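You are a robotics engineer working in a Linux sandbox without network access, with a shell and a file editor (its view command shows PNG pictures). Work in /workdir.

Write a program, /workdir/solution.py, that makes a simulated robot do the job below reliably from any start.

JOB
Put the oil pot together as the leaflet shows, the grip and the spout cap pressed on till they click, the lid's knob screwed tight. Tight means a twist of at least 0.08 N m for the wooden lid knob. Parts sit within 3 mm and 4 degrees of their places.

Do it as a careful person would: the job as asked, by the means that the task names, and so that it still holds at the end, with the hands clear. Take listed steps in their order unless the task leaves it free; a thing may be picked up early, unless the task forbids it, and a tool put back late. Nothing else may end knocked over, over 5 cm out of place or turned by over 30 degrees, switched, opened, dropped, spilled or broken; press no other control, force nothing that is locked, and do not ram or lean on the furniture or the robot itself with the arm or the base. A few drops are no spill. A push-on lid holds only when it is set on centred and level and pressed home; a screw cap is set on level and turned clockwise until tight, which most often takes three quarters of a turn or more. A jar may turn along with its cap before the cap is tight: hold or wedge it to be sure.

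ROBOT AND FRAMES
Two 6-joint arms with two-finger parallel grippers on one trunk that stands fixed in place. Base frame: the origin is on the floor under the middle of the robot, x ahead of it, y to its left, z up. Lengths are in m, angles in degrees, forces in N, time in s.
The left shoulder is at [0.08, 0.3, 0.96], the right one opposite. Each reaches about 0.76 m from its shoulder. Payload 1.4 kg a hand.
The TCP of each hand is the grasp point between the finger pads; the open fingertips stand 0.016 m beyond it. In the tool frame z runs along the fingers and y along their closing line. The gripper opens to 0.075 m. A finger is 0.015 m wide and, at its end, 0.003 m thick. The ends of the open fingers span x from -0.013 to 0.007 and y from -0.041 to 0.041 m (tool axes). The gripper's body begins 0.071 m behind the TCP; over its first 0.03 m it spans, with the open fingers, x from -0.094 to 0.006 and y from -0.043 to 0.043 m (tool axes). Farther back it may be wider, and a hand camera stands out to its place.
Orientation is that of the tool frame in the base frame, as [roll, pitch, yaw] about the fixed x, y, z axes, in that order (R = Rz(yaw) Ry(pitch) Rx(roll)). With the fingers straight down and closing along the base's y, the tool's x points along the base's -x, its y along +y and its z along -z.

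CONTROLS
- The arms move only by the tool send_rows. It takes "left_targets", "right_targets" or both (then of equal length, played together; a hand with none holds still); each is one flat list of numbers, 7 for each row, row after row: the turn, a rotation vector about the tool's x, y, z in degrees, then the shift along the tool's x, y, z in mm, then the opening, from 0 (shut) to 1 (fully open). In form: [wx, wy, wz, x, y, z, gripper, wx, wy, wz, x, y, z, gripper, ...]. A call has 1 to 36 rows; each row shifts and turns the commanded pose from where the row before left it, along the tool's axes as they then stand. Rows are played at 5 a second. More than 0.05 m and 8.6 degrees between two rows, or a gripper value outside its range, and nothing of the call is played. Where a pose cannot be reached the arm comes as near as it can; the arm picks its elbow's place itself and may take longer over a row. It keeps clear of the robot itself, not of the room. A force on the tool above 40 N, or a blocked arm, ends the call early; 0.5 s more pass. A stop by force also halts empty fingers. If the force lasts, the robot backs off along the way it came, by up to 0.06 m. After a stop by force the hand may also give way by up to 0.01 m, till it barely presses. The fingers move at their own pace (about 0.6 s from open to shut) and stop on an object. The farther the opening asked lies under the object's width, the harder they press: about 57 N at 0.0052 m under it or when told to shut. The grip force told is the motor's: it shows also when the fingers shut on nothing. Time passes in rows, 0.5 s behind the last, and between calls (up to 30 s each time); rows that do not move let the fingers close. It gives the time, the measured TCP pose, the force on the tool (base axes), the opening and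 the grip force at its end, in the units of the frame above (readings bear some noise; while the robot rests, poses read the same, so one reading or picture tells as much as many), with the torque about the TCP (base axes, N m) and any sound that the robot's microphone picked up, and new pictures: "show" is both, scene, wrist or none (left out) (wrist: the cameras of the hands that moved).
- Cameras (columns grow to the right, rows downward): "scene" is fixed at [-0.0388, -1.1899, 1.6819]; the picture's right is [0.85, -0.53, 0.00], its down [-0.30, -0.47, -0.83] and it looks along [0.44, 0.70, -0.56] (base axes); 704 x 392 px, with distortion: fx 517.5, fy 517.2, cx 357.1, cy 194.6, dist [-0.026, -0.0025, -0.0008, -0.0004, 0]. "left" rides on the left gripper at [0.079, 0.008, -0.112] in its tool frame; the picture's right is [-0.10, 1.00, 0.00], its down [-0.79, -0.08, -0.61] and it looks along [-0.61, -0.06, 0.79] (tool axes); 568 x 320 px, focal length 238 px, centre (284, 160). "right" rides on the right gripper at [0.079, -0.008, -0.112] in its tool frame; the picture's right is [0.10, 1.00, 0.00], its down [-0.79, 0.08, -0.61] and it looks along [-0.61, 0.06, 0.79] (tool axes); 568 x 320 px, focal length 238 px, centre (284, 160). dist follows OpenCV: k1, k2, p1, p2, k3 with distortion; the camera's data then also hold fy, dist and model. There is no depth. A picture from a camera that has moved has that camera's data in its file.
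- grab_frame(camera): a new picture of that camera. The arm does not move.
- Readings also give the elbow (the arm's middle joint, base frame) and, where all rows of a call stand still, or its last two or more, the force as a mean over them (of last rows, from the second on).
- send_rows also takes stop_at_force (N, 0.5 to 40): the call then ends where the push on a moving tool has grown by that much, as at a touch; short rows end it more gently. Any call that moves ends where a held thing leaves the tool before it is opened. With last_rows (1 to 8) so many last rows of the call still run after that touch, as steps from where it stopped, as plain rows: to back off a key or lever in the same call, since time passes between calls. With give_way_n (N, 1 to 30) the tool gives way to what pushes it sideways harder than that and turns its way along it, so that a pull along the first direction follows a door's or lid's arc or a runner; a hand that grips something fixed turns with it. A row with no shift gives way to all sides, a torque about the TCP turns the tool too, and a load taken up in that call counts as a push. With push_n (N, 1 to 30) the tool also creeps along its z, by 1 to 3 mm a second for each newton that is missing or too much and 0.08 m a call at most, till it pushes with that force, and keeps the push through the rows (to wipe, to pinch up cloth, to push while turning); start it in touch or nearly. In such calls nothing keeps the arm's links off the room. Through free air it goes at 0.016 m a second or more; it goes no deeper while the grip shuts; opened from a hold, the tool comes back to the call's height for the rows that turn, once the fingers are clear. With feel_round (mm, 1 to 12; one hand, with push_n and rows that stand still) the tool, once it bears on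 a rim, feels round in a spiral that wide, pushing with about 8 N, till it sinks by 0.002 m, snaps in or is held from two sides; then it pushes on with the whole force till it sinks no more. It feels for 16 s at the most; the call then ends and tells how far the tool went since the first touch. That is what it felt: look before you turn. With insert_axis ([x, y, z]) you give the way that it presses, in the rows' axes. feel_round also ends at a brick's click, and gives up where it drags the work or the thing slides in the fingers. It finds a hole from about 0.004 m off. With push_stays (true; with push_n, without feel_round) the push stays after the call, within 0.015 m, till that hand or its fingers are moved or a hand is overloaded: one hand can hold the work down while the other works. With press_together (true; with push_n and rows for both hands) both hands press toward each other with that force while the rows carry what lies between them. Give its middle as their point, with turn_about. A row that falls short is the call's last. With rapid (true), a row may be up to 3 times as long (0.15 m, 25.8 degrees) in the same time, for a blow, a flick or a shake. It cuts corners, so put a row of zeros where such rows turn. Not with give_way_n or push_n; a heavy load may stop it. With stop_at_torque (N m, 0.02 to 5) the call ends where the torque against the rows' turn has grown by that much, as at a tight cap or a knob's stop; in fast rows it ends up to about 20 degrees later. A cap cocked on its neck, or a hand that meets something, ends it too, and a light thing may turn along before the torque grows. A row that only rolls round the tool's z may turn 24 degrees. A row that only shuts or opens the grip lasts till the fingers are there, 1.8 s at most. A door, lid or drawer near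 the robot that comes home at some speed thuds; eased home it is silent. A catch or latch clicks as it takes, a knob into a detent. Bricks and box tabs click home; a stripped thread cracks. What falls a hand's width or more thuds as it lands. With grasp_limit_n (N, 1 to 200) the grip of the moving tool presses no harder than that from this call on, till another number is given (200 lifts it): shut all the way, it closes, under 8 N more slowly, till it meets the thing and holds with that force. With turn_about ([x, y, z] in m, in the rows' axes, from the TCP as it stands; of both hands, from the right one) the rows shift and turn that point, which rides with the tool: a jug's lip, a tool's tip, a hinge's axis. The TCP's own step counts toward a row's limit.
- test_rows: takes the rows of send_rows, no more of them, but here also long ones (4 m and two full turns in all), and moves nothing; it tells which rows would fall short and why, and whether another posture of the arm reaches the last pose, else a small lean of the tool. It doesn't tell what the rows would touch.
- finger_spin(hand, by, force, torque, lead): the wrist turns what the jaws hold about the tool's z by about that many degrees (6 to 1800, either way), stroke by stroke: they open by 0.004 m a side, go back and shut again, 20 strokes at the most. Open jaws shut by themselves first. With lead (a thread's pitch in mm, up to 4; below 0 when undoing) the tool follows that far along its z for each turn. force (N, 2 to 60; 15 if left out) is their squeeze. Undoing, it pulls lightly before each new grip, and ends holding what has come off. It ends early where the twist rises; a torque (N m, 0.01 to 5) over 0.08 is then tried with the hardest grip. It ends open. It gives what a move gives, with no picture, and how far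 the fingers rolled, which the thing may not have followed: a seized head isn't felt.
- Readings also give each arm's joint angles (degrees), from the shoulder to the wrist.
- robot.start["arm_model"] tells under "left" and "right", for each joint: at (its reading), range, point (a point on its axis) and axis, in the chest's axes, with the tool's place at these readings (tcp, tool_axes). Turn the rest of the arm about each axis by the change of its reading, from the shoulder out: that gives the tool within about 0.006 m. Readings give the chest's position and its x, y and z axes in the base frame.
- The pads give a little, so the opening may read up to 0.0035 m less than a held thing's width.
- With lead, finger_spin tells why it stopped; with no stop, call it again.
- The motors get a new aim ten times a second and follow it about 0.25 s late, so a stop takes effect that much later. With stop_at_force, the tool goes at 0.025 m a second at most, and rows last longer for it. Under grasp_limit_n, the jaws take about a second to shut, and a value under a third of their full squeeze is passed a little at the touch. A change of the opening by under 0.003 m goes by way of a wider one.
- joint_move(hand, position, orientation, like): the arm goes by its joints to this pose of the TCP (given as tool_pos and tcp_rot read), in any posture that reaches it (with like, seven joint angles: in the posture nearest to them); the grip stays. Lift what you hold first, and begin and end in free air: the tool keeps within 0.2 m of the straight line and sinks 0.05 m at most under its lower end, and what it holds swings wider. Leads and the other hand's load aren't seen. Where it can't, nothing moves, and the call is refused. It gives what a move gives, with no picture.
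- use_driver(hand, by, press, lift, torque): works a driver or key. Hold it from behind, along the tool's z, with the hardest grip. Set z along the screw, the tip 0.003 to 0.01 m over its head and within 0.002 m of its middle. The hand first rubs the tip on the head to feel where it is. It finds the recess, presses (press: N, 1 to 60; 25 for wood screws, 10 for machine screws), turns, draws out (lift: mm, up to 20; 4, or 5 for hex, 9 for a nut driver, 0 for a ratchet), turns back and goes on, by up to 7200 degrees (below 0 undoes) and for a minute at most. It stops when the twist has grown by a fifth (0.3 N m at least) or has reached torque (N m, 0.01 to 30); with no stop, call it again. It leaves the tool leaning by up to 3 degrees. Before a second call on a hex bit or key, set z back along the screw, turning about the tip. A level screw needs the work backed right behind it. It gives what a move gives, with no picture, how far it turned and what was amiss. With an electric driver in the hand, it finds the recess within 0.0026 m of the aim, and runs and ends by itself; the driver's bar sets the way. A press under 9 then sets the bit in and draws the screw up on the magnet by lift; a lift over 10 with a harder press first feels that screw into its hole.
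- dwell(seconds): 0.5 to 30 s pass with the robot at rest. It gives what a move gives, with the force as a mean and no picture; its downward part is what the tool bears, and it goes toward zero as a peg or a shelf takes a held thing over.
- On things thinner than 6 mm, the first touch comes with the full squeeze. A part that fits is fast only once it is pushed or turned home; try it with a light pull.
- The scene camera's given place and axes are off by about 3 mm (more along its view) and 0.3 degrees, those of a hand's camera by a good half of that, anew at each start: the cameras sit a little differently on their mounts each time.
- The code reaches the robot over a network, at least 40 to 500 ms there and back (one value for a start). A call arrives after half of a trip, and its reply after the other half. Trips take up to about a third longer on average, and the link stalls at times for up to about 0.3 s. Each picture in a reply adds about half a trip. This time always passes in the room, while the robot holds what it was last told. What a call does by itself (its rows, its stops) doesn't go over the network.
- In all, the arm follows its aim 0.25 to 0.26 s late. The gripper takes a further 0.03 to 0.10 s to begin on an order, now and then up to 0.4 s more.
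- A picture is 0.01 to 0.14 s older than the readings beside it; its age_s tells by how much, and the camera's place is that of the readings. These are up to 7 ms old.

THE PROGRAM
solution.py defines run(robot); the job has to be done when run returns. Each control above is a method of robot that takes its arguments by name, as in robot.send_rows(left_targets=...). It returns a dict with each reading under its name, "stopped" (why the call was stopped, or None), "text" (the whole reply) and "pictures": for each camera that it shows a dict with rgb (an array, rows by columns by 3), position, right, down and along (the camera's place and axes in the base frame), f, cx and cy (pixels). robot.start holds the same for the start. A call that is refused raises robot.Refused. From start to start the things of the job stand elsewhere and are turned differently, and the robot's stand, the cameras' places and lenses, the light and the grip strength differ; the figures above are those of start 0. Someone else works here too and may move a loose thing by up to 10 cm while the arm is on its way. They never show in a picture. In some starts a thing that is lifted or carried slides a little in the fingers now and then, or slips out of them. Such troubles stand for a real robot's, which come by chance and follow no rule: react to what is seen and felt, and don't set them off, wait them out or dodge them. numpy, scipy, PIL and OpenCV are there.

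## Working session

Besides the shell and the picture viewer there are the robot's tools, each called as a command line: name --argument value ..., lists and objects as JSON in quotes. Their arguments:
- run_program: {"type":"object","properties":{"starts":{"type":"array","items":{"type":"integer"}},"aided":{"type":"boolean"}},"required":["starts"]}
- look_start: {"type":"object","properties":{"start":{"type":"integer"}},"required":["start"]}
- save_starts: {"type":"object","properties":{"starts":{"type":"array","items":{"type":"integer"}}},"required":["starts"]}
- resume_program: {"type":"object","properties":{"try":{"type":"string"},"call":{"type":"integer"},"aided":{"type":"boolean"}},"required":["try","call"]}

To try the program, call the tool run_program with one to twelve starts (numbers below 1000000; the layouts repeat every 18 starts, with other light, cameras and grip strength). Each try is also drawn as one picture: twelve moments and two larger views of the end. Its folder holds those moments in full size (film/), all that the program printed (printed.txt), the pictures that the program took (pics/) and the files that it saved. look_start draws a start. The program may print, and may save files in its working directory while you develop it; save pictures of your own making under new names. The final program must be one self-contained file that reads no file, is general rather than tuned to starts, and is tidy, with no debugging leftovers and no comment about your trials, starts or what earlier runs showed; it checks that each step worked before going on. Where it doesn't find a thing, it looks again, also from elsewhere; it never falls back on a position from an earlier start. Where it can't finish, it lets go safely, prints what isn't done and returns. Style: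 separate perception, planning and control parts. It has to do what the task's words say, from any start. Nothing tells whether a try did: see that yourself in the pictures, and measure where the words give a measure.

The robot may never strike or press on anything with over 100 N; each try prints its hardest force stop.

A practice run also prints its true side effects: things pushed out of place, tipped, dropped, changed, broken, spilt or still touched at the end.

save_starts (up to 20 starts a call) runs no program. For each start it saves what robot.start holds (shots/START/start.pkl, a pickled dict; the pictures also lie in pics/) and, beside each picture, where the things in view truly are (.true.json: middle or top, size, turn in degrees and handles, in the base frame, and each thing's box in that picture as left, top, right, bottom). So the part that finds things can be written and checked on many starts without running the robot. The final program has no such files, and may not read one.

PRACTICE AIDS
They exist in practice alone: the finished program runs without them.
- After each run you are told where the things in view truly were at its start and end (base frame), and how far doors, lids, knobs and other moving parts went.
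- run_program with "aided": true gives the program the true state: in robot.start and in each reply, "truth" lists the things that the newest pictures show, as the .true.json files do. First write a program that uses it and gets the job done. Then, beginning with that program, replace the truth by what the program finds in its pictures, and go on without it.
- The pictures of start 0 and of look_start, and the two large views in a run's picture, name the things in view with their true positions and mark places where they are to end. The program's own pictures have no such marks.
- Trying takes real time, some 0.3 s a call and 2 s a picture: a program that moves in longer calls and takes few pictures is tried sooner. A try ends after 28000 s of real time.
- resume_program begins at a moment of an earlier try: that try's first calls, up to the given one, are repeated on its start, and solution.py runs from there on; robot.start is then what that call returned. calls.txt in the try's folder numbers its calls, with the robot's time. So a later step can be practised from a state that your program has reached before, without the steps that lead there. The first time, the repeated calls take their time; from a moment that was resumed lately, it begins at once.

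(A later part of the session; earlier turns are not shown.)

look_start --start 4

```text
time_s: 0.0
left_tool_pos: [0.3077, 0.2987, 1.0323]
left_tcp_rot: [-179.7, 0.2, 179.6]
left_force: [0.2, 0.2, -0.7]
left_moment: [-0.01, 0.0, -0.01]
left_gripper_width: 0.0748
left_gripper_force: 0.0
left_joint angles: [0.1, 5.1, 0.0, 87.2, 87.4, 89.7, -0.2]
left_elbow: [0.1009, 0.2997, 1.2256]
right_tool_pos: [0.2756, -0.1846, 1.0324]
right_tcp_rot: [-179.7, -1.4, -179.7]
right_force: [-0.2, 0.0, 1.1]
right_moment: [-0.03, 0.04, 0.0]
right_gripper_width: 0.0748
right_gripper_force: 0.1
right_joint angles: [23.8, 4.9, 0.0, 87.8, 88.7, 89.7, 23.5]
right_elbow: [0.0997, -0.285, 1.2215]
chest position: [0.0, 0.0, 0.9601]
chest axes: [[1.0, -0.0002, 0.0], [0.0002, 1.0, 0.0], [0.0, 0.0, 1.0]]
pictures: runs/003_start4/pics/000_scene.png, runs/003_start4/pics/000_right.png, runs/003_start4/pics/000_left.png
```

```bash
cd /workdir/runs/002_start0 && ls . pics film; cat calls.txt | cut -c1-200; grep -v -E "^left|chest|elbow|gripper|moment" printed.txt | cut -c1-700
```

```text
.:
calls.txt
film
film.png
pics
printed.txt
solution.py

film:
00_0s.png
01_0s.png
02_2s.png
03_2s.png
04_2s.png
05_8s.png
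06_8s.png
07_13s.png
08_13s.png
09_13s.png
10_18s.png
11_18s.png

pics:
000_left.json
000_left.png
000_right.json
000_right.png
000_scene.json
000_scene.png
001_right.json
001_right.png
001_scene.json
001_scene.png
002_right.json
002_right.png
003_right.json
003_right.png
004_right.json
004_right.png
005_right.json
005_right.png
007_right.json
007_right.png
008_right.json
008_right.png
009_right.json
009_right.png
010_right.json
010_right.png
012_right.json
012_right.png
013_right.json
013_right.png
014_right.json
014_right.png
1 2.2 s send_rows
2 3.3 s send_rows
3 4.7 s send_rows
4 6.2 s send_rows
5 7.6 s send_rows
6 9.0 s send_rows
7 10.5 s send_rows
8 11.9 s send_rows
9 13.3 s send_rows
10 14.8 s send_rows
11 16.6 s send_rows
12 17.8 s send_rows
['Refused', 'start']
cmd [ 0.5  -0.17  1.03] [180.  25. 180.]
time_s: 2.2
right_tool_pos: [0.4971, -0.1723, 1.0307]
right_tcp_rot: [179.8, 24.7, 179.8]
right_force: [-1.7, -1.8, -2.2]
right_mean force: [-5.91, -2.57, -3.75]
right_joint angles: [17.3, 31.7, 0.0, 52.7, 71.8, 97.0, 16.0]
right joints allow a turn about the tool's z of: [100.0, -140.0]
{'position': array([ 0.3786, -0.1801,  1.0994]), 'right': array([-0.0869,  0.9955, -0.0371]), 'down': array([0.4582, 0.073 , 0.8858]), 'along': array([ 0.8846,  0.0601, -0.4625]), 'f': 237.5, 'cx': 284.0, 'cy': 160.0, 'age_s': 0.099}
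cmd [ 0.64 -0.06  1.02] [180.  35. 180.]
time_s: 3.3
right_tool_pos: [0.5456, -0.1343, 1.0256]
right_tcp_rot: [179.9, 28.6, -179.9]
right_force: [1.3, 0.0, 2.2]
right_joint angles: [20.4, 51.8, 0.0, 19.5, 81.5, 99.5, 18.0]
right hand out of reach, approached as far as the arm can: row 2 (row 2: joint 4 at its end (1 is at the shoulder); short by 0.014 m and 1.0 degrees)
right joints allow a turn about the tool's z of: [0.0, -10.0]
cmd [ 0.64 -0.13  1.02] [180.  35. 180.]
time_s: 4.7
right_tool_pos: [0.5452, -0.2043, 1.0222]
right_tcp_rot: [-179.5, 28.2, 179.9]
right_force: [3.4, 1.0, 1.9]
right_mean force: [9.68, 2.66, 4.43]
right_joint angles: [12.3, 39.0, 0.0, 43.8, 69.6, 96.3, 11.0]
right joints allow a turn about the tool's z of: [110.0, -130.0]
cmd [ 0.64 -0.2   1.02] [180.  35. 180.]
time_s: 6.2
right_tool_pos: [0.5451, -0.2752, 1.0216]
right_tcp_rot: [-179.6, 27.9, 179.9]
right_force: [3.9, -0.1, 1.3]
right_mean force: [8.84, 0.91, 4.08]
right_joint angles: [3.4, 35.4, 0.0, 50.0, 66.8, 92.1, 3.1]
right joints allow a turn about the tool's z of: [120.0, -120.0]
cmd [ 0.64 -0.27  1.02] [180.  35. 180.]
time_s: 7.6
right_tool_pos: [0.543, -0.3452, 1.0226]
right_tcp_rot: [-179.6, 28.1, 179.9]
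right_force: [-1.2, 0.8, -1.5]
right_mean force: [-4.19, 0.29, -2.34]
right_joint angles: [-5.7, 35.0, 0.0, 50.4, 66.6, 87.7, -4.9]
right joints allow a turn about the tool's z of: [120.0, -110.0]
cmd [ 0.615 -0.27   0.96 ] [180.  35. 180.]
time_s: 9.0
right_tool_pos: [0.5133, -0.3435, 0.9668]
right_tcp_rot: [-179.7, 28.0, 180.0]
right_force: [2.2, -0.4, 0.8]
right_mean force: [4.48, 0.1, 1.04]
right_joint angles: [-5.9, 24.4, 0.0, 79.5, 48.1, 87.6, -5.2]
right joints allow a turn about the tool's z of: [120.0, -110.0]
cmd [ 0.615 -0.2    0.96 ] [180.  35. 180.]
time_s: 10.5
right_tool_pos: [0.5133, -0.2734, 0.9654]
right_tcp_rot: [-180.0, 27.9, -179.7]
right_force: [1.5, -0.4, 0.5]
right_mean force: [-0.81, 0.29, -1.21]
right_joint angles: [3.6, 24.2, 0.0, 80.1, 47.8, 91.5, 2.9]
right joints allow a turn about the tool's z of: [120.0, -120.0]
cmd [ 0.615 -0.13   0.96 ] [180.  35. 180.]
time_s: 11.9
right_tool_pos: [0.5116, -0.2034, 0.9709]
right_tcp_rot: [179.9, 28.7, -179.7]
right_force: [-3.8, -1.3, -1.5]
right_mean force: [-6.43, -1.53, -2.71]
right_joint angles: [13.2, 25.7, 0.0, 76.9, 49.3, 96.0, 11.3]
right joints allow a turn about the tool's z of: [110.0, -130.0]
cmd [ 0.615 -0.06   0.96 ] [180.  35. 180.]
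time_s: 13.3
right_tool_pos: [0.5124, -0.1335, 0.9702]
right_tcp_rot: [179.9, 28.6, -179.7]
right_force: [-2.9, -0.4, -0.9]
right_mean force: [-5.62, -2.41, -2.47]
right_joint angles: [22.0, 31.7, 0.0, 67.8, 53.6, 100.1, 19.3]
right joints allow a turn about the tool's z of: [100.0, -140.0]
cmd [ 0.61  -0.09   0.925] [180.  20. 180.]
time_s: 14.8
right_tool_pos: [0.5029, -0.1634, 0.9361]
right_tcp_rot: [179.9, 13.7, 179.9]
right_force: [-3.8, -1.6, -1.5]
right_mean force: [-10.45, -2.72, -3.65]
right_joint angles: [17.0, 42.7, 0.0, 55.1, 69.1, 93.9, 16.6]
right joints allow a turn about the tool's z of: [100.0, -140.0]
cmd [ 0.61  -0.22   0.925] [180.  20. 180.]
time_s: 16.6
right_tool_pos: [0.5047, -0.2945, 0.9316]
right_tcp_rot: [-179.9, 12.9, 179.8]
right_force: [3.3, 0.8, 0.6]
right_mean force: [3.22, 0.3, -0.07]
right_joint angles: [0.7, 37.8, 0.0, 64.4, 65.0, 90.3, 0.9]
right joints allow a turn about the tool's z of: [120.0, -120.0]
cmd [ 0.5  -0.22  1.03] [180.   0. 180.]
time_s: 17.8
right_tool_pos: [0.4549, -0.2945, 0.9922]
right_tcp_rot: [-179.7, 3.4, 180.0]
right_force: [2.5, 0.2, 1.2]
right_joint angles: [0.8, 37.5, 0.0, 51.3, 87.8, 90.3, 0.8]
right hand out of reach, approached as far as the arm can: row 3 (row 3: joint 4 at its end (1 is at the shoulder); short by 0.037 m and 5.0 degrees)
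right joints allow a turn about the tool's z of: [120.0, -120.0]
```

View /workdir/runs/002_start0/film.png

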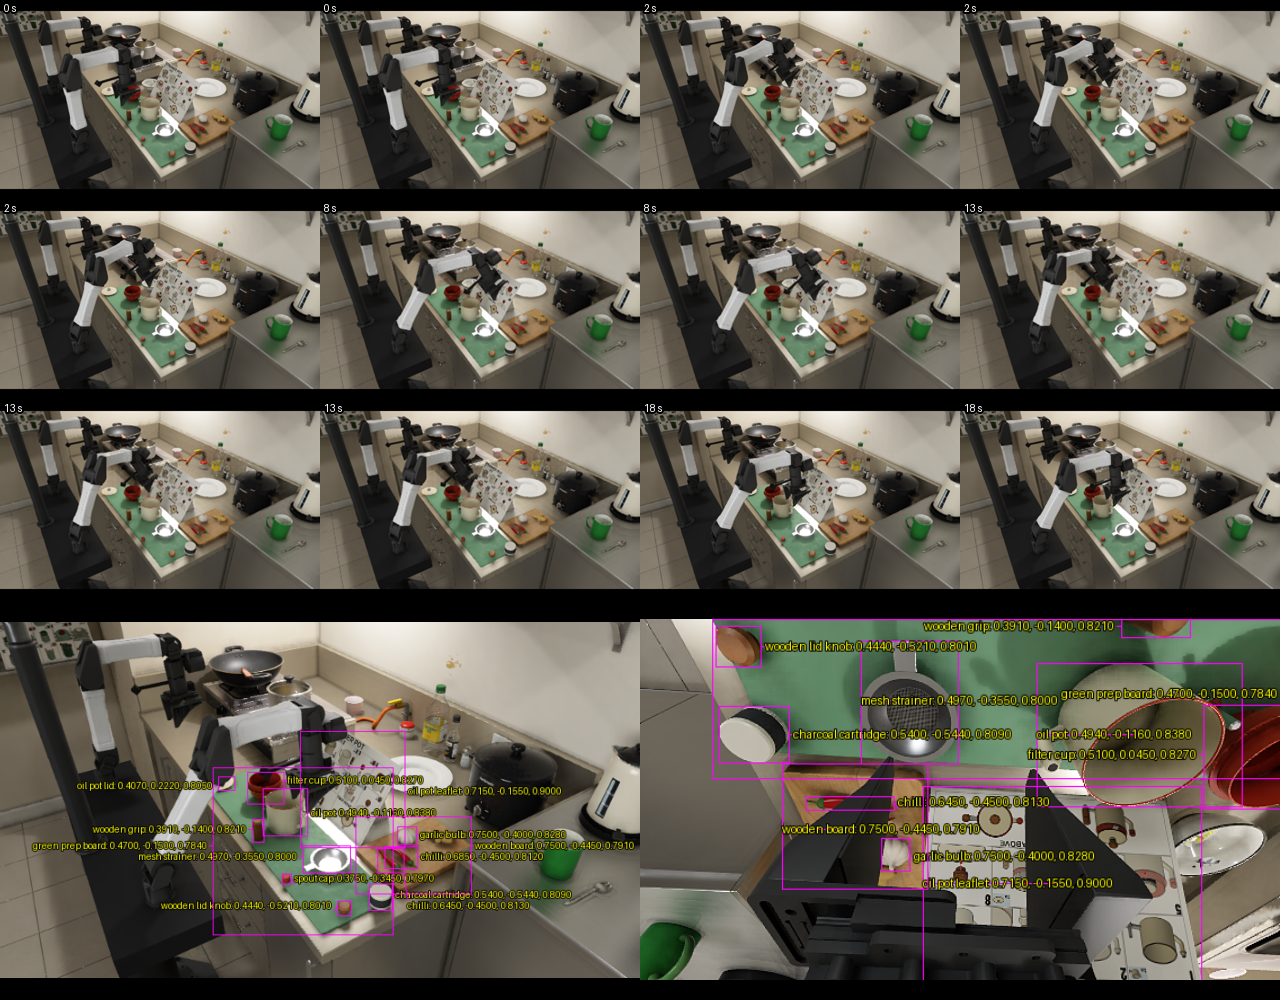

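```bash
cd /workdir && cat > mont.py <<'EOF'
#!/usr/bin/env python3
"""mont.py out cols scale [rot] files..."""
import sys
from PIL import Image, ImageDraw
out,cols,scale=sys.argv[1],int(sys.argv[2]),float(sys.argv[3])
fs=sys.argv[4:]; rot=False; crop=None
if fs[0]=='rot': rot=True; fs=fs[1:]
if fs[0].startswith('crop='): crop=[int(v) for v in fs[0][5:].split(',')]; fs=fs[1:]
ims=[]
for f in fs:
    im=Image.open(f).convert('RGB')
    if crop: im=im.crop(crop)
    if rot: im=im.rotate(180)
    im=im.resize((int(im.width*scale),int(im.height*scale)),Image.LANCZOS)
    ImageDraw.Draw(im).text((3,3),'/'.join(f.split('/')[-3:]),fill=(255,255,0)); ims.append(im)
w=max(i.width for i in ims);h=max(i.height for i in ims)
W=Image.new('RGB',(w*cols,h*((len(ims)+cols-1)//cols)))
for i,im in enumerate(ims): W.paste(im,((i%cols)*w,(i//cols)*h))
W.save(out)
EOF
chmod +x mont.py; ./mont.py pics/a.png 1 2.5 rot runs/002_start0/pics/{002,010}_right.png; ./mont.py pics/b.png 1 6 crop=360,90,560,260 shots/4/pics/000_scene.png
```

```text
(no output)
```

View /workdir/pics/a.png

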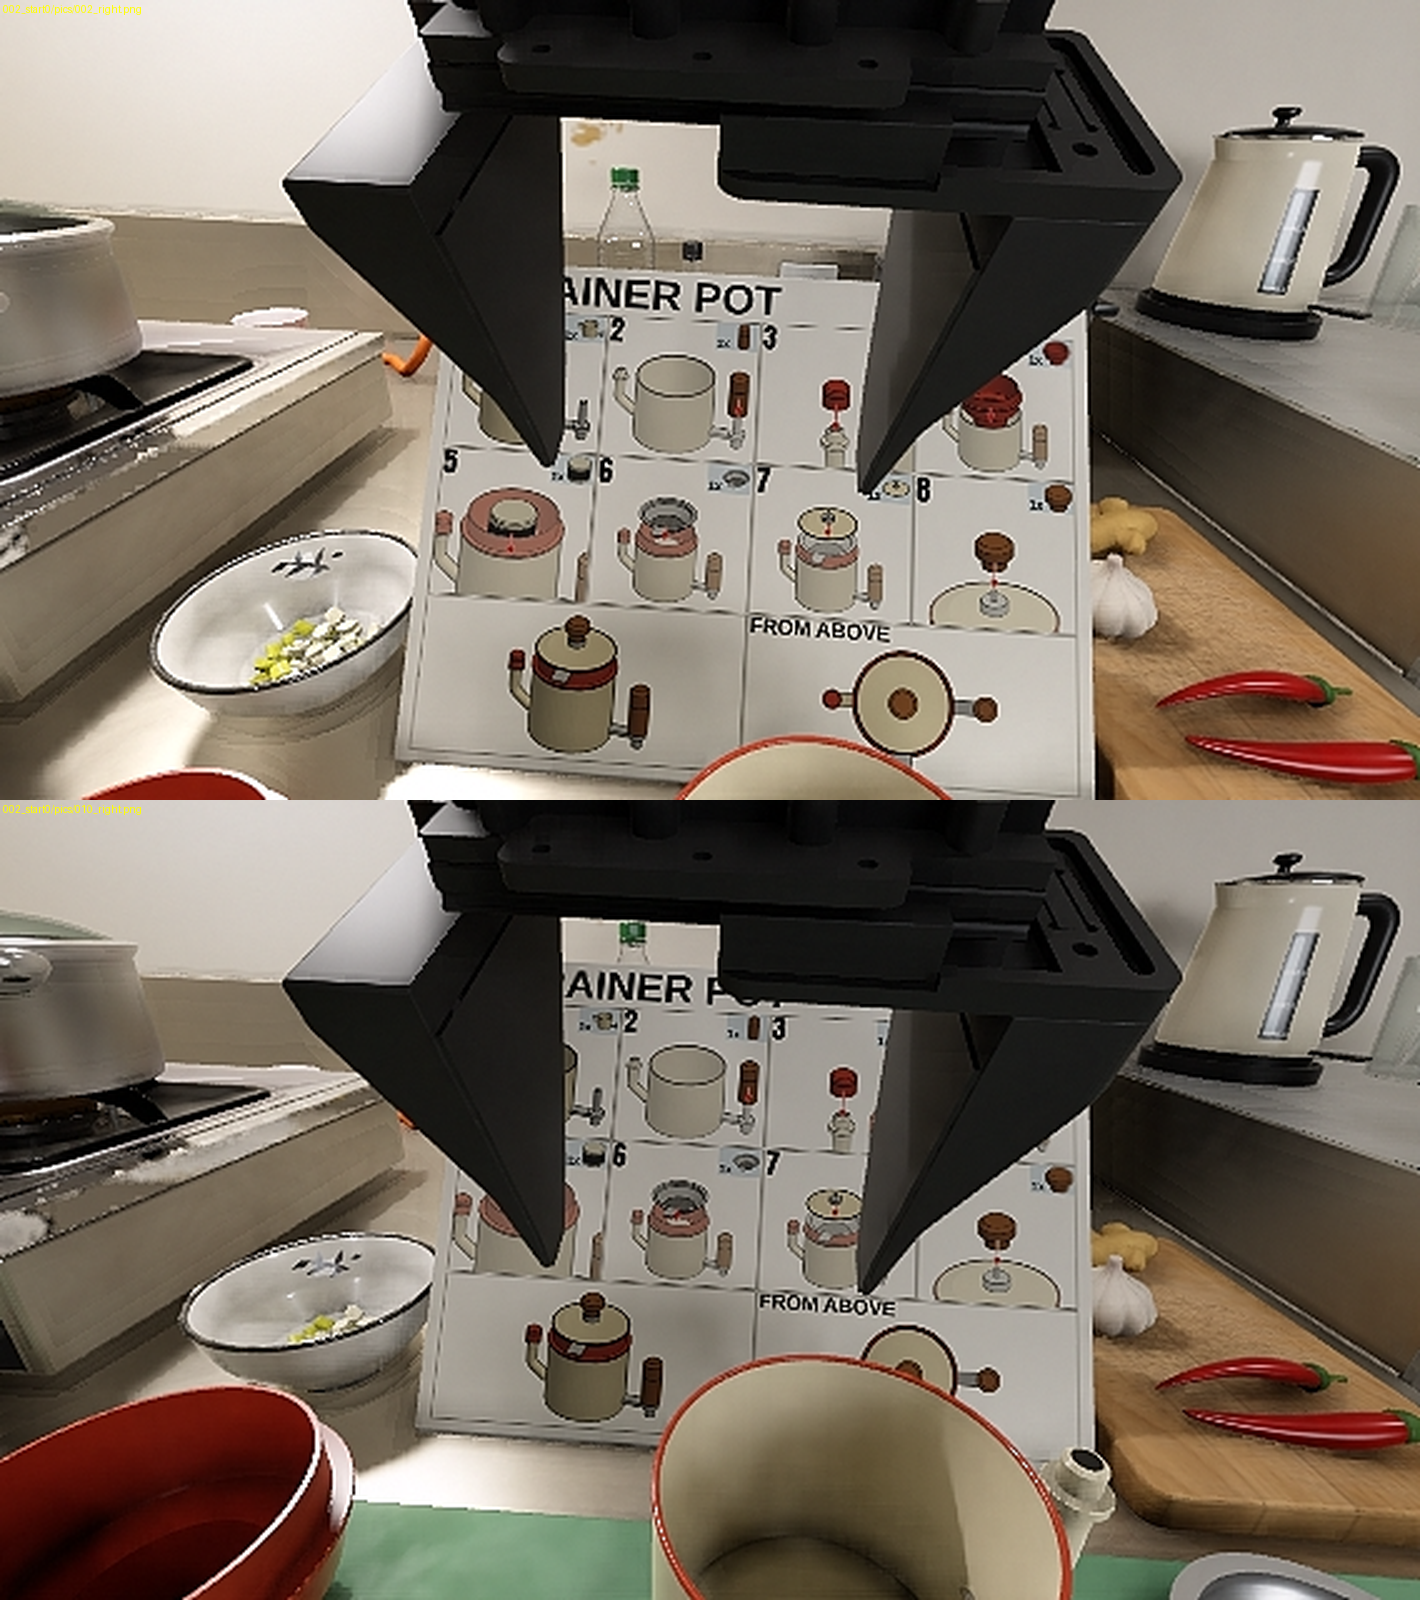

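View /workdir/pics/b.png

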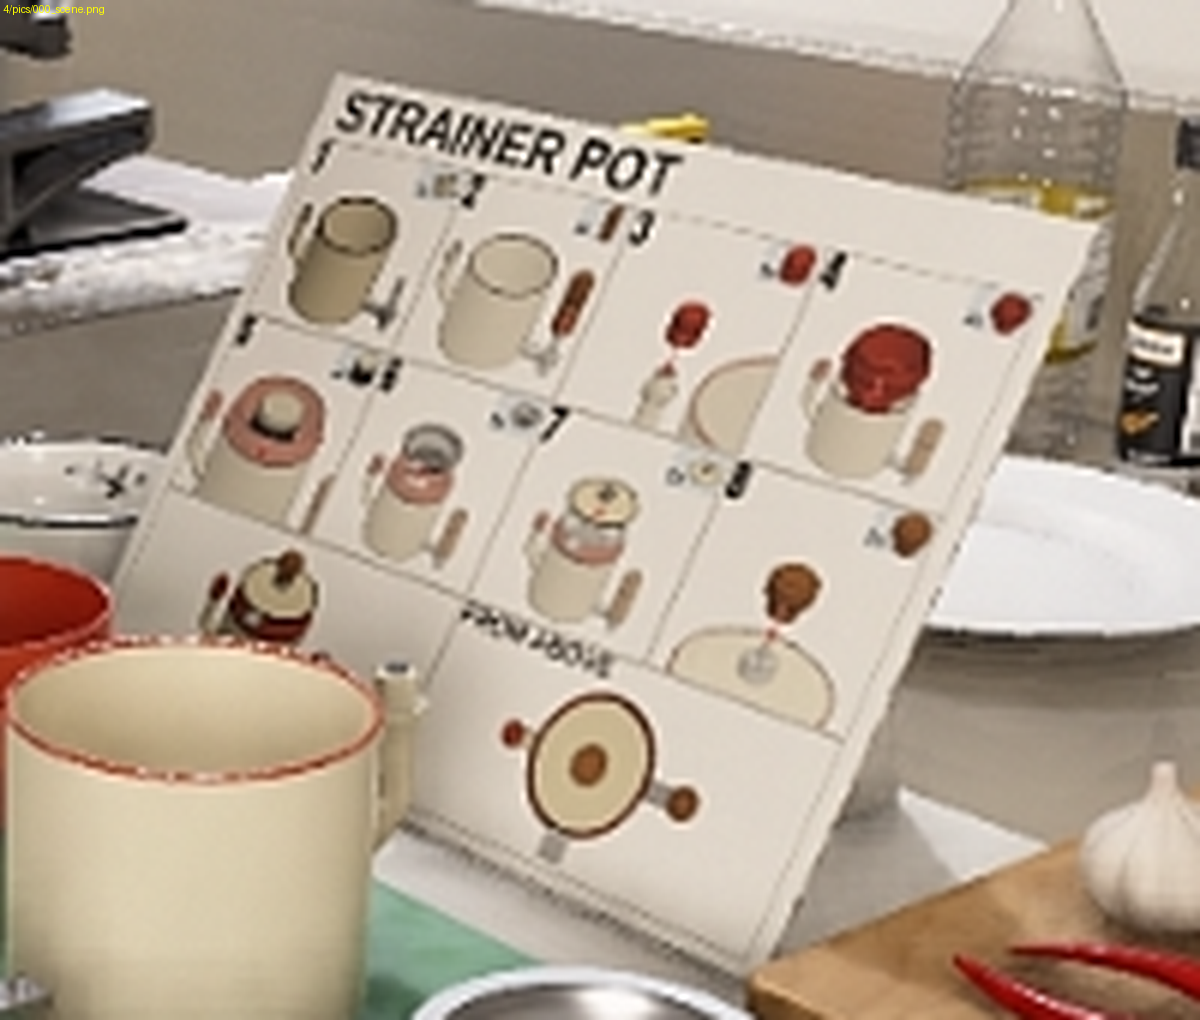

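```bash
cd /workdir && mkdir -p dev
cat > dev/kin.py <<'EOF'
import numpy as np, pickle
from scipy.spatial.transform import Rotation as Rot
REAL=[0,1,3,4,5,6]
def rotv(v):
    a=np.linalg.norm(v)
    if a<1e-12: return np.eye(3)
    k=v/a; K=np.array([[0,-k[2],k[1]],[k[2],0,-k[0]],[-k[1],k[0],0]])
    return np.eye(3)+np.sin(a)*K+(1-np.cos(a))*K@K
def logr(R): return Rot.from_matrix(R).as_rotvec()
class Kin:
    def __init__(s,start,h):
        m=start['arm_model'][h]; C=np.array(start['chest axes']).T; o=np.array(start['chest position'])
        s.q0=np.radians(m['at'])[REAL]; s.lim=np.radians(m['range'])[REAL]
        s.pt=np.array(m['point'])[REAL]@C.T+o; s.ax=np.array(m['axis'])[REAL]@C.T
        s.ax/=np.linalg.norm(s.ax,axis=1)[:,None]
        s.p0=C@m['tcp']+o; s.R0=Rot.from_matrix(C@np.array(m['tool_axes']).T).as_matrix()
    def fk(s,q,jac=False):
        R=np.eye(3);t=np.zeros(3);A=[];P=[]
        for i in range(6):
            A.append(R@s.ax[i]);P.append(R@s.pt[i]+t)
            Ri=rotv(s.ax[i]*(q[i]-s.q0[i])); t=t+R@(s.pt[i]-Ri@s.pt[i]); R=R@Ri
        p=R@s.p0+t
        if not jac: return p,R@s.R0
        A=np.array(A);P=np.array(P)
        return p,R@s.R0,np.vstack([np.cross(A,p-P).T,A.T])
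    def ik(s,p,R,q=None):
        q=np.radians([0,30,70,50,90,0]) if q is None else q.copy()
        for i in range(60):
            pp,RR,J=s.fk(q,True); e=np.r_[p-pp,logr(R@RR.T)*0.2]; J[3:]*=0.2
            if np.linalg.norm(e)<1e-5: return q
            d=np.linalg.solve(J.T@J+1e-5*np.eye(6),J.T@e); d*=min(1,0.3/np.abs(d).max())
            q=np.clip(q+d,s.lim[:,0],s.lim[:,1]); q[2]=max(q[2],np.radians(16))
        return None
DOWN=np.diag([-1.,1,-1])
def ori(yaw,pitch=0): return Rot.from_euler('z',yaw,degrees=True).as_matrix()@Rot.from_euler('y',-pitch,degrees=True).as_matrix()@DOWN
if __name__=='__main__':
    for st in (0,1,5,14):
        d=pickle.load(open(f'/workdir/shots/{st}/start.pkl','rb')); k=Kin(d,'right')
        for q,p in (([17.3, 31.7, 52.7, 71.8, 97.0, 16.0],[0.4971, -0.1723, 1.0307]),([0.7, 37.8, 64.4, 65.0, 90.3, 0.9],[0.5047, -0.2945, 0.9316])):
            pp,R=k.fk(np.radians(q)); print(st,((pp-p)*1000).round(1),Rot.from_matrix(R).as_euler('xyz',degrees=True).round(1))
    print('min tilt by r (cols) and z (rows)')
    rs=np.arange(0.25,0.76,0.05); print('     ',rs.round(2))
    for z in (0.8,0.85,0.9,0.95,1.0,1.05,1.1):
        print(z,[next((t for t in range(0,91,2) if k.ik(np.array([0.06+r,-0.3,z]),ori(0,t)) is not None),None) for r in rs])
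    print('yaw range at z=.97')
    for t in (10,20,30,40,50,60):
        row=[]
        for r in rs:
            q=None;last=None
            for y in range(0,150,3):
                q=k.ik(np.array([0.06+r,-0.3,0.97]),ori(y,t),q)
                if q is None: break
                last=y
            row.append(last)
        print(t,row)
EOF
python3 dev/kin.py; pip list 2>/dev/null | head -50; which gcc g++ cc
```

```text
0 [-0.3 -0.4  0.3] [179.7  24.8 179.8]
0 [-0.6 -0.4 -0.3] [-179.9   12.8  179.8]
1 [-0.2 -0.3  0.5] [179.7  24.8 179.8]
1 [-0.5 -0.3 -0.1] [-179.9   12.8  179.8]
5 [-0.  -0.3  0.3] [179.7  24.7 179.8]
5 [-0.3 -0.3 -0.2] [-179.9   12.8  179.8]
14 [-0.4 -0.2  0.3] [179.7  24.7 179.8]
14 [-0.7 -0.2 -0.2] [-179.9   12.8  179.8]
min tilt by r (cols) and z (rows)
      [0.25 0.3  0.35 0.4  0.45 0.5  0.55 0.6  0.65 0.7  0.75]
0.8 [0, 0, 0, 0, 0, 4, 16, 28, 40, 54, 74]
0.85 [0, 0, 0, 0, 0, 8, 18, 30, 42, 54, 72]
0.9 [0, 0, 0, 0, 0, 10, 22, 34, 44, 58, 74]
0.95 [0, 0, 0, 0, 6, 16, 26, 38, 48, 60, 76]
1.0 [0, 0, 0, 6, 14, 22, 32, 42, 54, 66, 82]
1.05 [6, 6, 10, 14, 22, 30, 40, 48, 60, 70, 86]
1.1 [18, 18, 20, 24, 30, 38, 46, 56, 66, 78, None]
yaw range at z=.97
10 [120, 120, 117, 117, 63, None, None, None, None, None, None]
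20 [111, 111, 114, 99, 78, 39, None, None, None, None, None]
30 [105, 105, 99, 93, 81, 63, 24, None, None, None, None]
40 [96, 96, 93, 87, 81, 69, 51, 15, None, None, None]
50 [84, 87, 87, 84, 81, 72, 60, 45, 9, None, None]
60 [75, 81, 81, 81, 78, 75, 66, 54, 39, None, None]which: no gcc in (/usr/local/sbin:/usr/local/bin:/usr/sbin:/usr/bin:/sbin:/bin)
which: no g++ in (/usr/local/sbin:/usr/local/bin:/usr/sbin:/usr/bin:/sbin:/bin)
which: no cc in (/usr/local/sbin:/usr/local/bin:/usr/sbin:/usr/bin:/sbin:/bin)
```

```bash
cd /workdir && sed '/^if __name__/,$d' dev/kin.py > dev/base0.py && cat >> dev/base0.py <<'EOF'
LOG=[]
def pose(r,h):
    return np.array(r[h+'_tool_pos']), Rot.from_euler('xyz',r[h+'_tcp_rot'],degrees=True).as_matrix()
def keep(r,tag=''):
    LOG.append(dict(r,tag=tag)); return r
def dump(): pickle.dump(LOG,open('log.pkl','wb'))
TR={}
def see(r):
    t=r.get('truth')
    if isinstance(t,dict): t=t.get('things')
    for th in t or []: TR[th['name']]=th
class Arm:
    def __init__(s,robot,h):
        s.robot=robot; s.h=h; s.last=robot.start; s.p,s.R=pose(robot.start,h); s.g=1.0; s.k=Kin(robot.start,h); s.base=s.k.pt[0]
    def q(s): return np.radians(s.last[s.h+'_joint angles'])[REAL]
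    def az(s,p): return np.degrees(np.arctan2(p[1]-s.base[1],p[0]-s.base[0]))
    def mintilt(s,p,yaw=None,t0=0):
        yaw=s.az(p) if yaw is None else yaw
        for t in range(t0,80,2):
            q=s.k.ik(np.array(p),ori(yaw,t))
            if q is not None and q[3]<np.radians(84) and q[2]>np.radians(25): return t
    def go(s,p,R,g=None,show='none',hold=1,step=0.04,tag='',**kw):
        p=np.array(p,float)
        if g is not None: s.g=g
        rv=Rot.from_matrix(s.R.T@R).as_rotvec()
        n=int(max(1,np.ceil(np.linalg.norm(p-s.p)/step),np.ceil(np.degrees(np.linalg.norm(rv))/8)))
        rows=[];Rc=s.R;q=s.q()
        for i in range(n):
            rows+=list(np.degrees(rv/n))+list(Rc.T@(p-s.p)/n*1000)+[s.g]
            Rc=Rc@rotv(rv/n)
            q=s.k.ik(s.p+(p-s.p)*(i+1)/n,Rc,q)
            if q is None: print('unreachable',tag,p); return None
        rows+=[0,0,0,0,0,0,s.g]*hold
        r=s.robot.send_rows(**{s.h+'_targets':[float(x) for x in rows]},show=show,**kw)
        s.p,s.R=p,R; s.last=r; see(r)
        if r['stopped'] or 'out of reach' in r['text']:
            print('STOP',r['stopped']); s.p,s.R=pose(r,s.h)
        keep(dict(r,cmd=(p,R),hand=s.h),tag)
        return r
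EOF
cat > dev/e1.py <<'EOF'
def run(robot):
    import os; print(os.getcwd(), os.path.exists('/workdir/dev/kin.py'))
    see(robot.start); keep(robot.start,'start'); print(type(robot.start['truth']))
    A={h:Arm(robot,h) for h in ('left','right')}
    for a in A.values():
        a.go([0.30,a.p[1],0.98],ori(0,5)); a.go([0.28,a.base[1]*1.3,1.0],ori(np.sign(a.base[1])*20,5),show='wrist',tag='park')
    see(keep(robot.grab_frame(camera='scene'),'scene'))
    for h,names in (('right',['wooden lid knob','charcoal cartridge','mesh strainer','oil pot']),('left',['oil pot lid','filter cup','oil pot'])):
        a=A[h]
        names=names+[n for n in ('spout cap','wooden grip') if (TR[n]['centre'][1]>0)==(h=='left')]
        for yaw in (-20,10,40):
            yaw*=-np.sign(a.base[1])
            a.go([a.base[0]+0.33*np.cos(np.radians(yaw)),a.base[1]+0.33*np.sin(np.radians(yaw)),0.99],ori(yaw,4),show='wrist',tag='survey')
        for n in names:
            c=np.array(TR[n]['centre']); top=TR[n]['foot_top_z'][1]; az=a.az(c)
            hi=np.r_[c[:2],0.95]; t=a.mintilt(hi,t0=10)
            a.go(hi,ori(az,t+3),show='wrist',tag=n+' hi')
            c=np.array(TR[n]['centre'])
            lo=np.r_[c[:2],top+0.03]; t2=a.mintilt(lo)
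            a.go(lo,ori(az,t2),show='wrist',tag=n+' lo')
            a.go(lo,ori(az,max(t2+10,30)),show='wrist',tag=n+' side')
            if n=='oil pot':
                for d in (-30,30): a.go(lo+[0,0,0.015],ori(az+d,max(t2+14,30)),show='wrist',tag=n+' side')
            a.go(hi,ori(az,t+3),tag=n+' hi')
        a.go([0.28,a.base[1]*1.3,1.0],ori(np.sign(a.base[1])*20,5),show='wrist',tag='park')
    dump()
EOF
cat dev/base0.py dev/e1.py > solution.py
```

```text
(no output)
```

run_program --starts '[2,5]' --aided true

```text
start 2: the program ran to its end; ended at 86 s after 53 calls; force stops 0; side effects: none; picture: runs/004_start2/film.png
truly, at the start (base frame, m): oil pot middle [0.434, -0.001, 0.838], turned -19.0 degrees; filter cup middle [0.46, 0.195, 0.827], turned -90.0 degrees; charcoal cartridge middle [0.447, -0.331, 0.809], turned -90.0 degrees; mesh strainer middle [0.447, -0.205, 0.8], turned -90.0 degrees; oil pot lid middle [0.367, 0.41, 0.804], turned 23.0 degrees; wooden lid knob middle [0.33, -0.391, 0.801], turned 49.0 degrees; wooden grip middle [0.479, 0.332, 0.821], turned -121.0 degrees; spout cap middle [0.322, 0.182, 0.797], turned -132.0 degrees; chilli middle [0.595, -0.3, 0.813], turned -96.0 degrees; chilli middle [0.635, -0.3, 0.812], turned -82.0 degrees; garlic bulb middle [0.7, -0.25, 0.828], turned -90.0 degrees; wooden board middle [0.7, -0.295, 0.791], turned 0.0 degrees; green prep board middle [0.42, 0.0, 0.784], turned -90.0 degrees; oil pot leaflet middle [0.665, -0.005, 0.9], turned -90.0 degrees; ginger root middle [0.79, -0.295, 0.816], turned -70.0 degrees; white bowl with a dark rim middle [0.63, 0.25, 0.81], turned -90.0 degrees
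truly, at the end (base frame, m): oil pot middle [0.434, -0.001, 0.838], turned -19.0 degrees; filter cup middle [0.46, 0.195, 0.827], turned -90.0 degrees; charcoal cartridge middle [0.447, -0.331, 0.809], turned -90.0 degrees; mesh strainer middle [0.447, -0.205, 0.8], turned -90.0 degrees; oil pot lid middle [0.367, 0.41, 0.804], turned 23.0 degrees; wooden lid knob middle [0.33, -0.391, 0.801], turned 49.0 degrees; wooden grip middle [0.479, 0.332, 0.821], turned -121.0 degrees; spout cap middle [0.322, 0.182, 0.797], turned -132.0 degrees; chilli middle [0.595, -0.3, 0.813], turned -96.0 degrees; right knob of the stove middle [0.575, 0.6, 0.832], turned to 0.0 degrees (shut 0.0, open 160.0); chilli middle [0.635, -0.3, 0.812], turned -82.0 degrees; white bowl with a dark rim middle [0.63, 0.25, 0.81], turned -90.0 degrees
truly, parts that move: top drawer slides from 0 (shut) to 475 (open) mm: 0 at the start, 0 to 0 on the way, 0 at the end; right knob of the stove turns from 0 (shut) to 160 (open) degrees: 0 at the start, 0 to 0 on the way, 0 at the end; dry goods cupboard door turns from 0 (shut) to 108 (open) degrees: 0 at the start, 0 to 0 on the way, 0 at the end; second drawer slides from 0 (shut) to 475 (open) mm: 0 at the start, 0 to 0 on the way, 0 at the end
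/workdir/runs/004_start2 True
<class 'list'>

start 5: the program ran to its end; ended at 89 s after 53 calls; force stops 0; side effects: none; picture: runs/004_start5/film.png
truly, at the start (base frame, m): oil pot middle [0.446, -0.057, 0.838], turned -89.0 degrees; filter cup middle [0.453, 0.145, 0.827], turned -89.0 degrees; charcoal cartridge middle [0.322, -0.242, 0.809], turned 46.0 degrees; mesh strainer middle [0.446, -0.254, 0.8], turned -178.0 degrees; oil pot lid middle [0.36, 0.309, 0.805], turned 26.0 degrees; wooden lid knob middle [0.429, -0.385, 0.801], turned 19.0 degrees; wooden grip middle [0.312, -0.11, 0.821], turned -82.0 degrees; spout cap middle [0.344, 0.133, 0.797], turned -113.0 degrees; chilli middle [0.595, -0.35, 0.813], turned -96.0 degrees; chilli middle [0.635, -0.35, 0.812], turned -82.0 degrees; white bowl with a dark rim middle [0.63, 0.2, 0.81], turned -90.0 degrees; green prep board middle [0.416, -0.05, 0.784], turned -89.0 degrees; chip of garlic middle [0.661, 0.209, 0.795], turned -121.0 degrees; top drawer middle [0.521, 0.132, 0.672], slid to 0.0 (shut 0.0, open 0.475); right knob of the stove middle [0.575, 0.55, 0.832], turned to 0.0 degrees (shut 0.0, open 160.0); garlic bulb middle [0.7, -0.3, 0.828], turned -90.0 degrees
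truly, at the end (base frame, m): oil pot middle [0.446, -0.057, 0.838], turned -89.0 degrees; filter cup middle [0.454, 0.145, 0.827], turned -89.0 degrees; charcoal cartridge middle [0.322, -0.242, 0.809], turned 46.0 degrees; mesh strainer middle [0.446, -0.254, 0.8], turned -178.0 degrees; oil pot lid middle [0.36, 0.309, 0.805], turned 26.0 degrees; wooden lid knob middle [0.429, -0.385, 0.801], turned 19.0 degrees; wooden grip middle [0.312, -0.11, 0.821], turned -82.0 degrees; spout cap middle [0.344, 0.133, 0.797], turned -113.0 degrees; chilli middle [0.595, -0.35, 0.813], turned -96.0 degrees; right knob of the stove middle [0.575, 0.55, 0.832], turned to 0.0 degrees (shut 0.0, open 160.0); chilli middle [0.635, -0.35, 0.812], turned -82.0 degrees; green prep board middle [0.416, -0.05, 0.784], turned -89.0 degrees; white bowl with a dark rim middle [0.63, 0.2, 0.81], turned -90.0 degrees
truly, parts that move: top drawer slides from 0 (shut) to 475 (open) mm: 0 at the start, 0 to 0 on the way, 0 at the end; right knob of the stove turns from 0 (shut) to 160 (open) degrees: 0 at the start, 0 to 0 on the way, 0 at the end; dry goods cupboard door turns from 0 (shut) to 108 (open) degrees: 0 at the start, 0 to 0 on the way, 0 at the end; second drawer slides from 0 (shut) to 475 (open) mm: 0 at the start, 0 to 0 on the way, 0 at the end; third drawer slides from 0 (shut) to 475 (open) mm: 0 at the start, 0 to 0 on the way, 0 at the end
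/workdir/runs/004_start5 True
<class 'list'>
```

```bash
ls /workdir/runs/* | head -40
```

```text
/workdir/runs/002_start0:
calls.txt
film
film.png
pics
printed.txt
solution.py

/workdir/runs/003_start4:
pics

/workdir/runs/004_start2:
calls.txt
film
film.png
log.pkl
pics
printed.txt
solution.py

/workdir/runs/004_start5:
calls.txt
film
film.png
log.pkl
pics
printed.txt
solution.py
```

```bash
cd /workdir && cat > dev/lm.py <<'EOF'
#!/usr/bin/env python3
"""lm.py run out cols scale idx...   montage from log.pkl (rotated)"""
import sys,pickle
from PIL import Image, ImageDraw
L=pickle.load(open(f'/workdir/runs/{sys.argv[1]}/log.pkl','rb'))
if len(sys.argv)==2:
    print('; '.join(f"{i}:{r['tag']}" for i,r in enumerate(L) if r.get('pictures'))); sys.exit()
out,cols,scale=sys.argv[2],int(sys.argv[3]),float(sys.argv[4]); ids=sys.argv[5:]; crop=None
if ids[0].startswith('crop='): crop=[int(v) for v in ids[0][5:].split(',')]; ids=ids[1:]
ims=[]
for i in ids:
    r=L[int(i)]
    for c,p in r['pictures'].items():
        im=Image.fromarray(p['rgb'])
        if c!='scene': im=im.rotate(180)
        if crop: im=im.crop(crop)
        im=im.resize((int(im.width*scale),int(im.height*scale)),Image.LANCZOS)
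        ImageDraw.Draw(im).text((3,3),f"{i} {c} {r['tag']}",fill=(255,255,0)); ims.append(im)
w=max(i.width for i in ims);h=max(i.height for i in ims)
W=Image.new('RGB',(w*cols,h*((len(ims)+cols-1)//cols)))
for i,im in enumerate(ims): W.paste(im,((i%cols)*w,(i//cols)*h))
W.save('/workdir/pics/'+out)
EOF
chmod +x dev/lm.py; dev/lm.py 004_start5; dev/lm.py 004_start2
```

```text
0:start; 2:park; 4:park; 5:scene; 6:survey; 7:survey; 8:survey; 9:wooden lid knob hi; 10:wooden lid knob lo; 11:wooden lid knob side; 13:charcoal cartridge hi; 14:charcoal cartridge lo; 15:charcoal cartridge side; 17:mesh strainer hi; 18:mesh strainer lo; 19:mesh strainer side; 21:oil pot hi; 22:oil pot lo; 23:oil pot side; 24:oil pot side; 25:oil pot side; 27:wooden grip hi; 28:wooden grip lo; 29:wooden grip side; 31:park; 32:survey; 33:survey; 34:survey; 35:oil pot lid hi; 36:oil pot lid lo; 37:oil pot lid side; 39:filter cup hi; 40:filter cup lo; 41:filter cup side; 43:oil pot hi; 44:oil pot lo; 45:oil pot side; 46:oil pot side; 47:oil pot side; 49:spout cap hi; 50:spout cap lo; 51:spout cap side; 53:park
0:start; 2:park; 4:park; 5:scene; 6:survey; 7:survey; 8:survey; 9:wooden lid knob hi; 10:wooden lid knob lo; 11:wooden lid knob side; 13:charcoal cartridge hi; 14:charcoal cartridge lo; 15:charcoal cartridge side; 17:mesh strainer hi; 18:mesh strainer lo; 19:mesh strainer side; 21:oil pot hi; 22:oil pot lo; 23:oil pot side; 24:oil pot side; 25:oil pot side; 27:park; 28:survey; 29:survey; 30:survey; 31:oil pot lid hi; 32:oil pot lid lo; 33:oil pot lid side; 35:filter cup hi; 36:filter cup lo; 37:filter cup side; 39:oil pot hi; 40:oil pot lo; 41:oil pot side; 42:oil pot side; 43:oil pot side; 45:spout cap hi; 46:spout cap lo; 47:spout cap side; 49:wooden grip hi; 50:wooden grip lo; 51:wooden grip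 side; 53:park
```

```bash
cd /workdir && dev/lm.py 004_start5 a.png 1 2.6 crop=0,100,568,320 22 23 45; dev/lm.py 004_start5 b.png 3 2.6 crop=184,150,384,320 10 11 15 18 19 29 36 37 51 28 40 41
```

```text
(no output)
```

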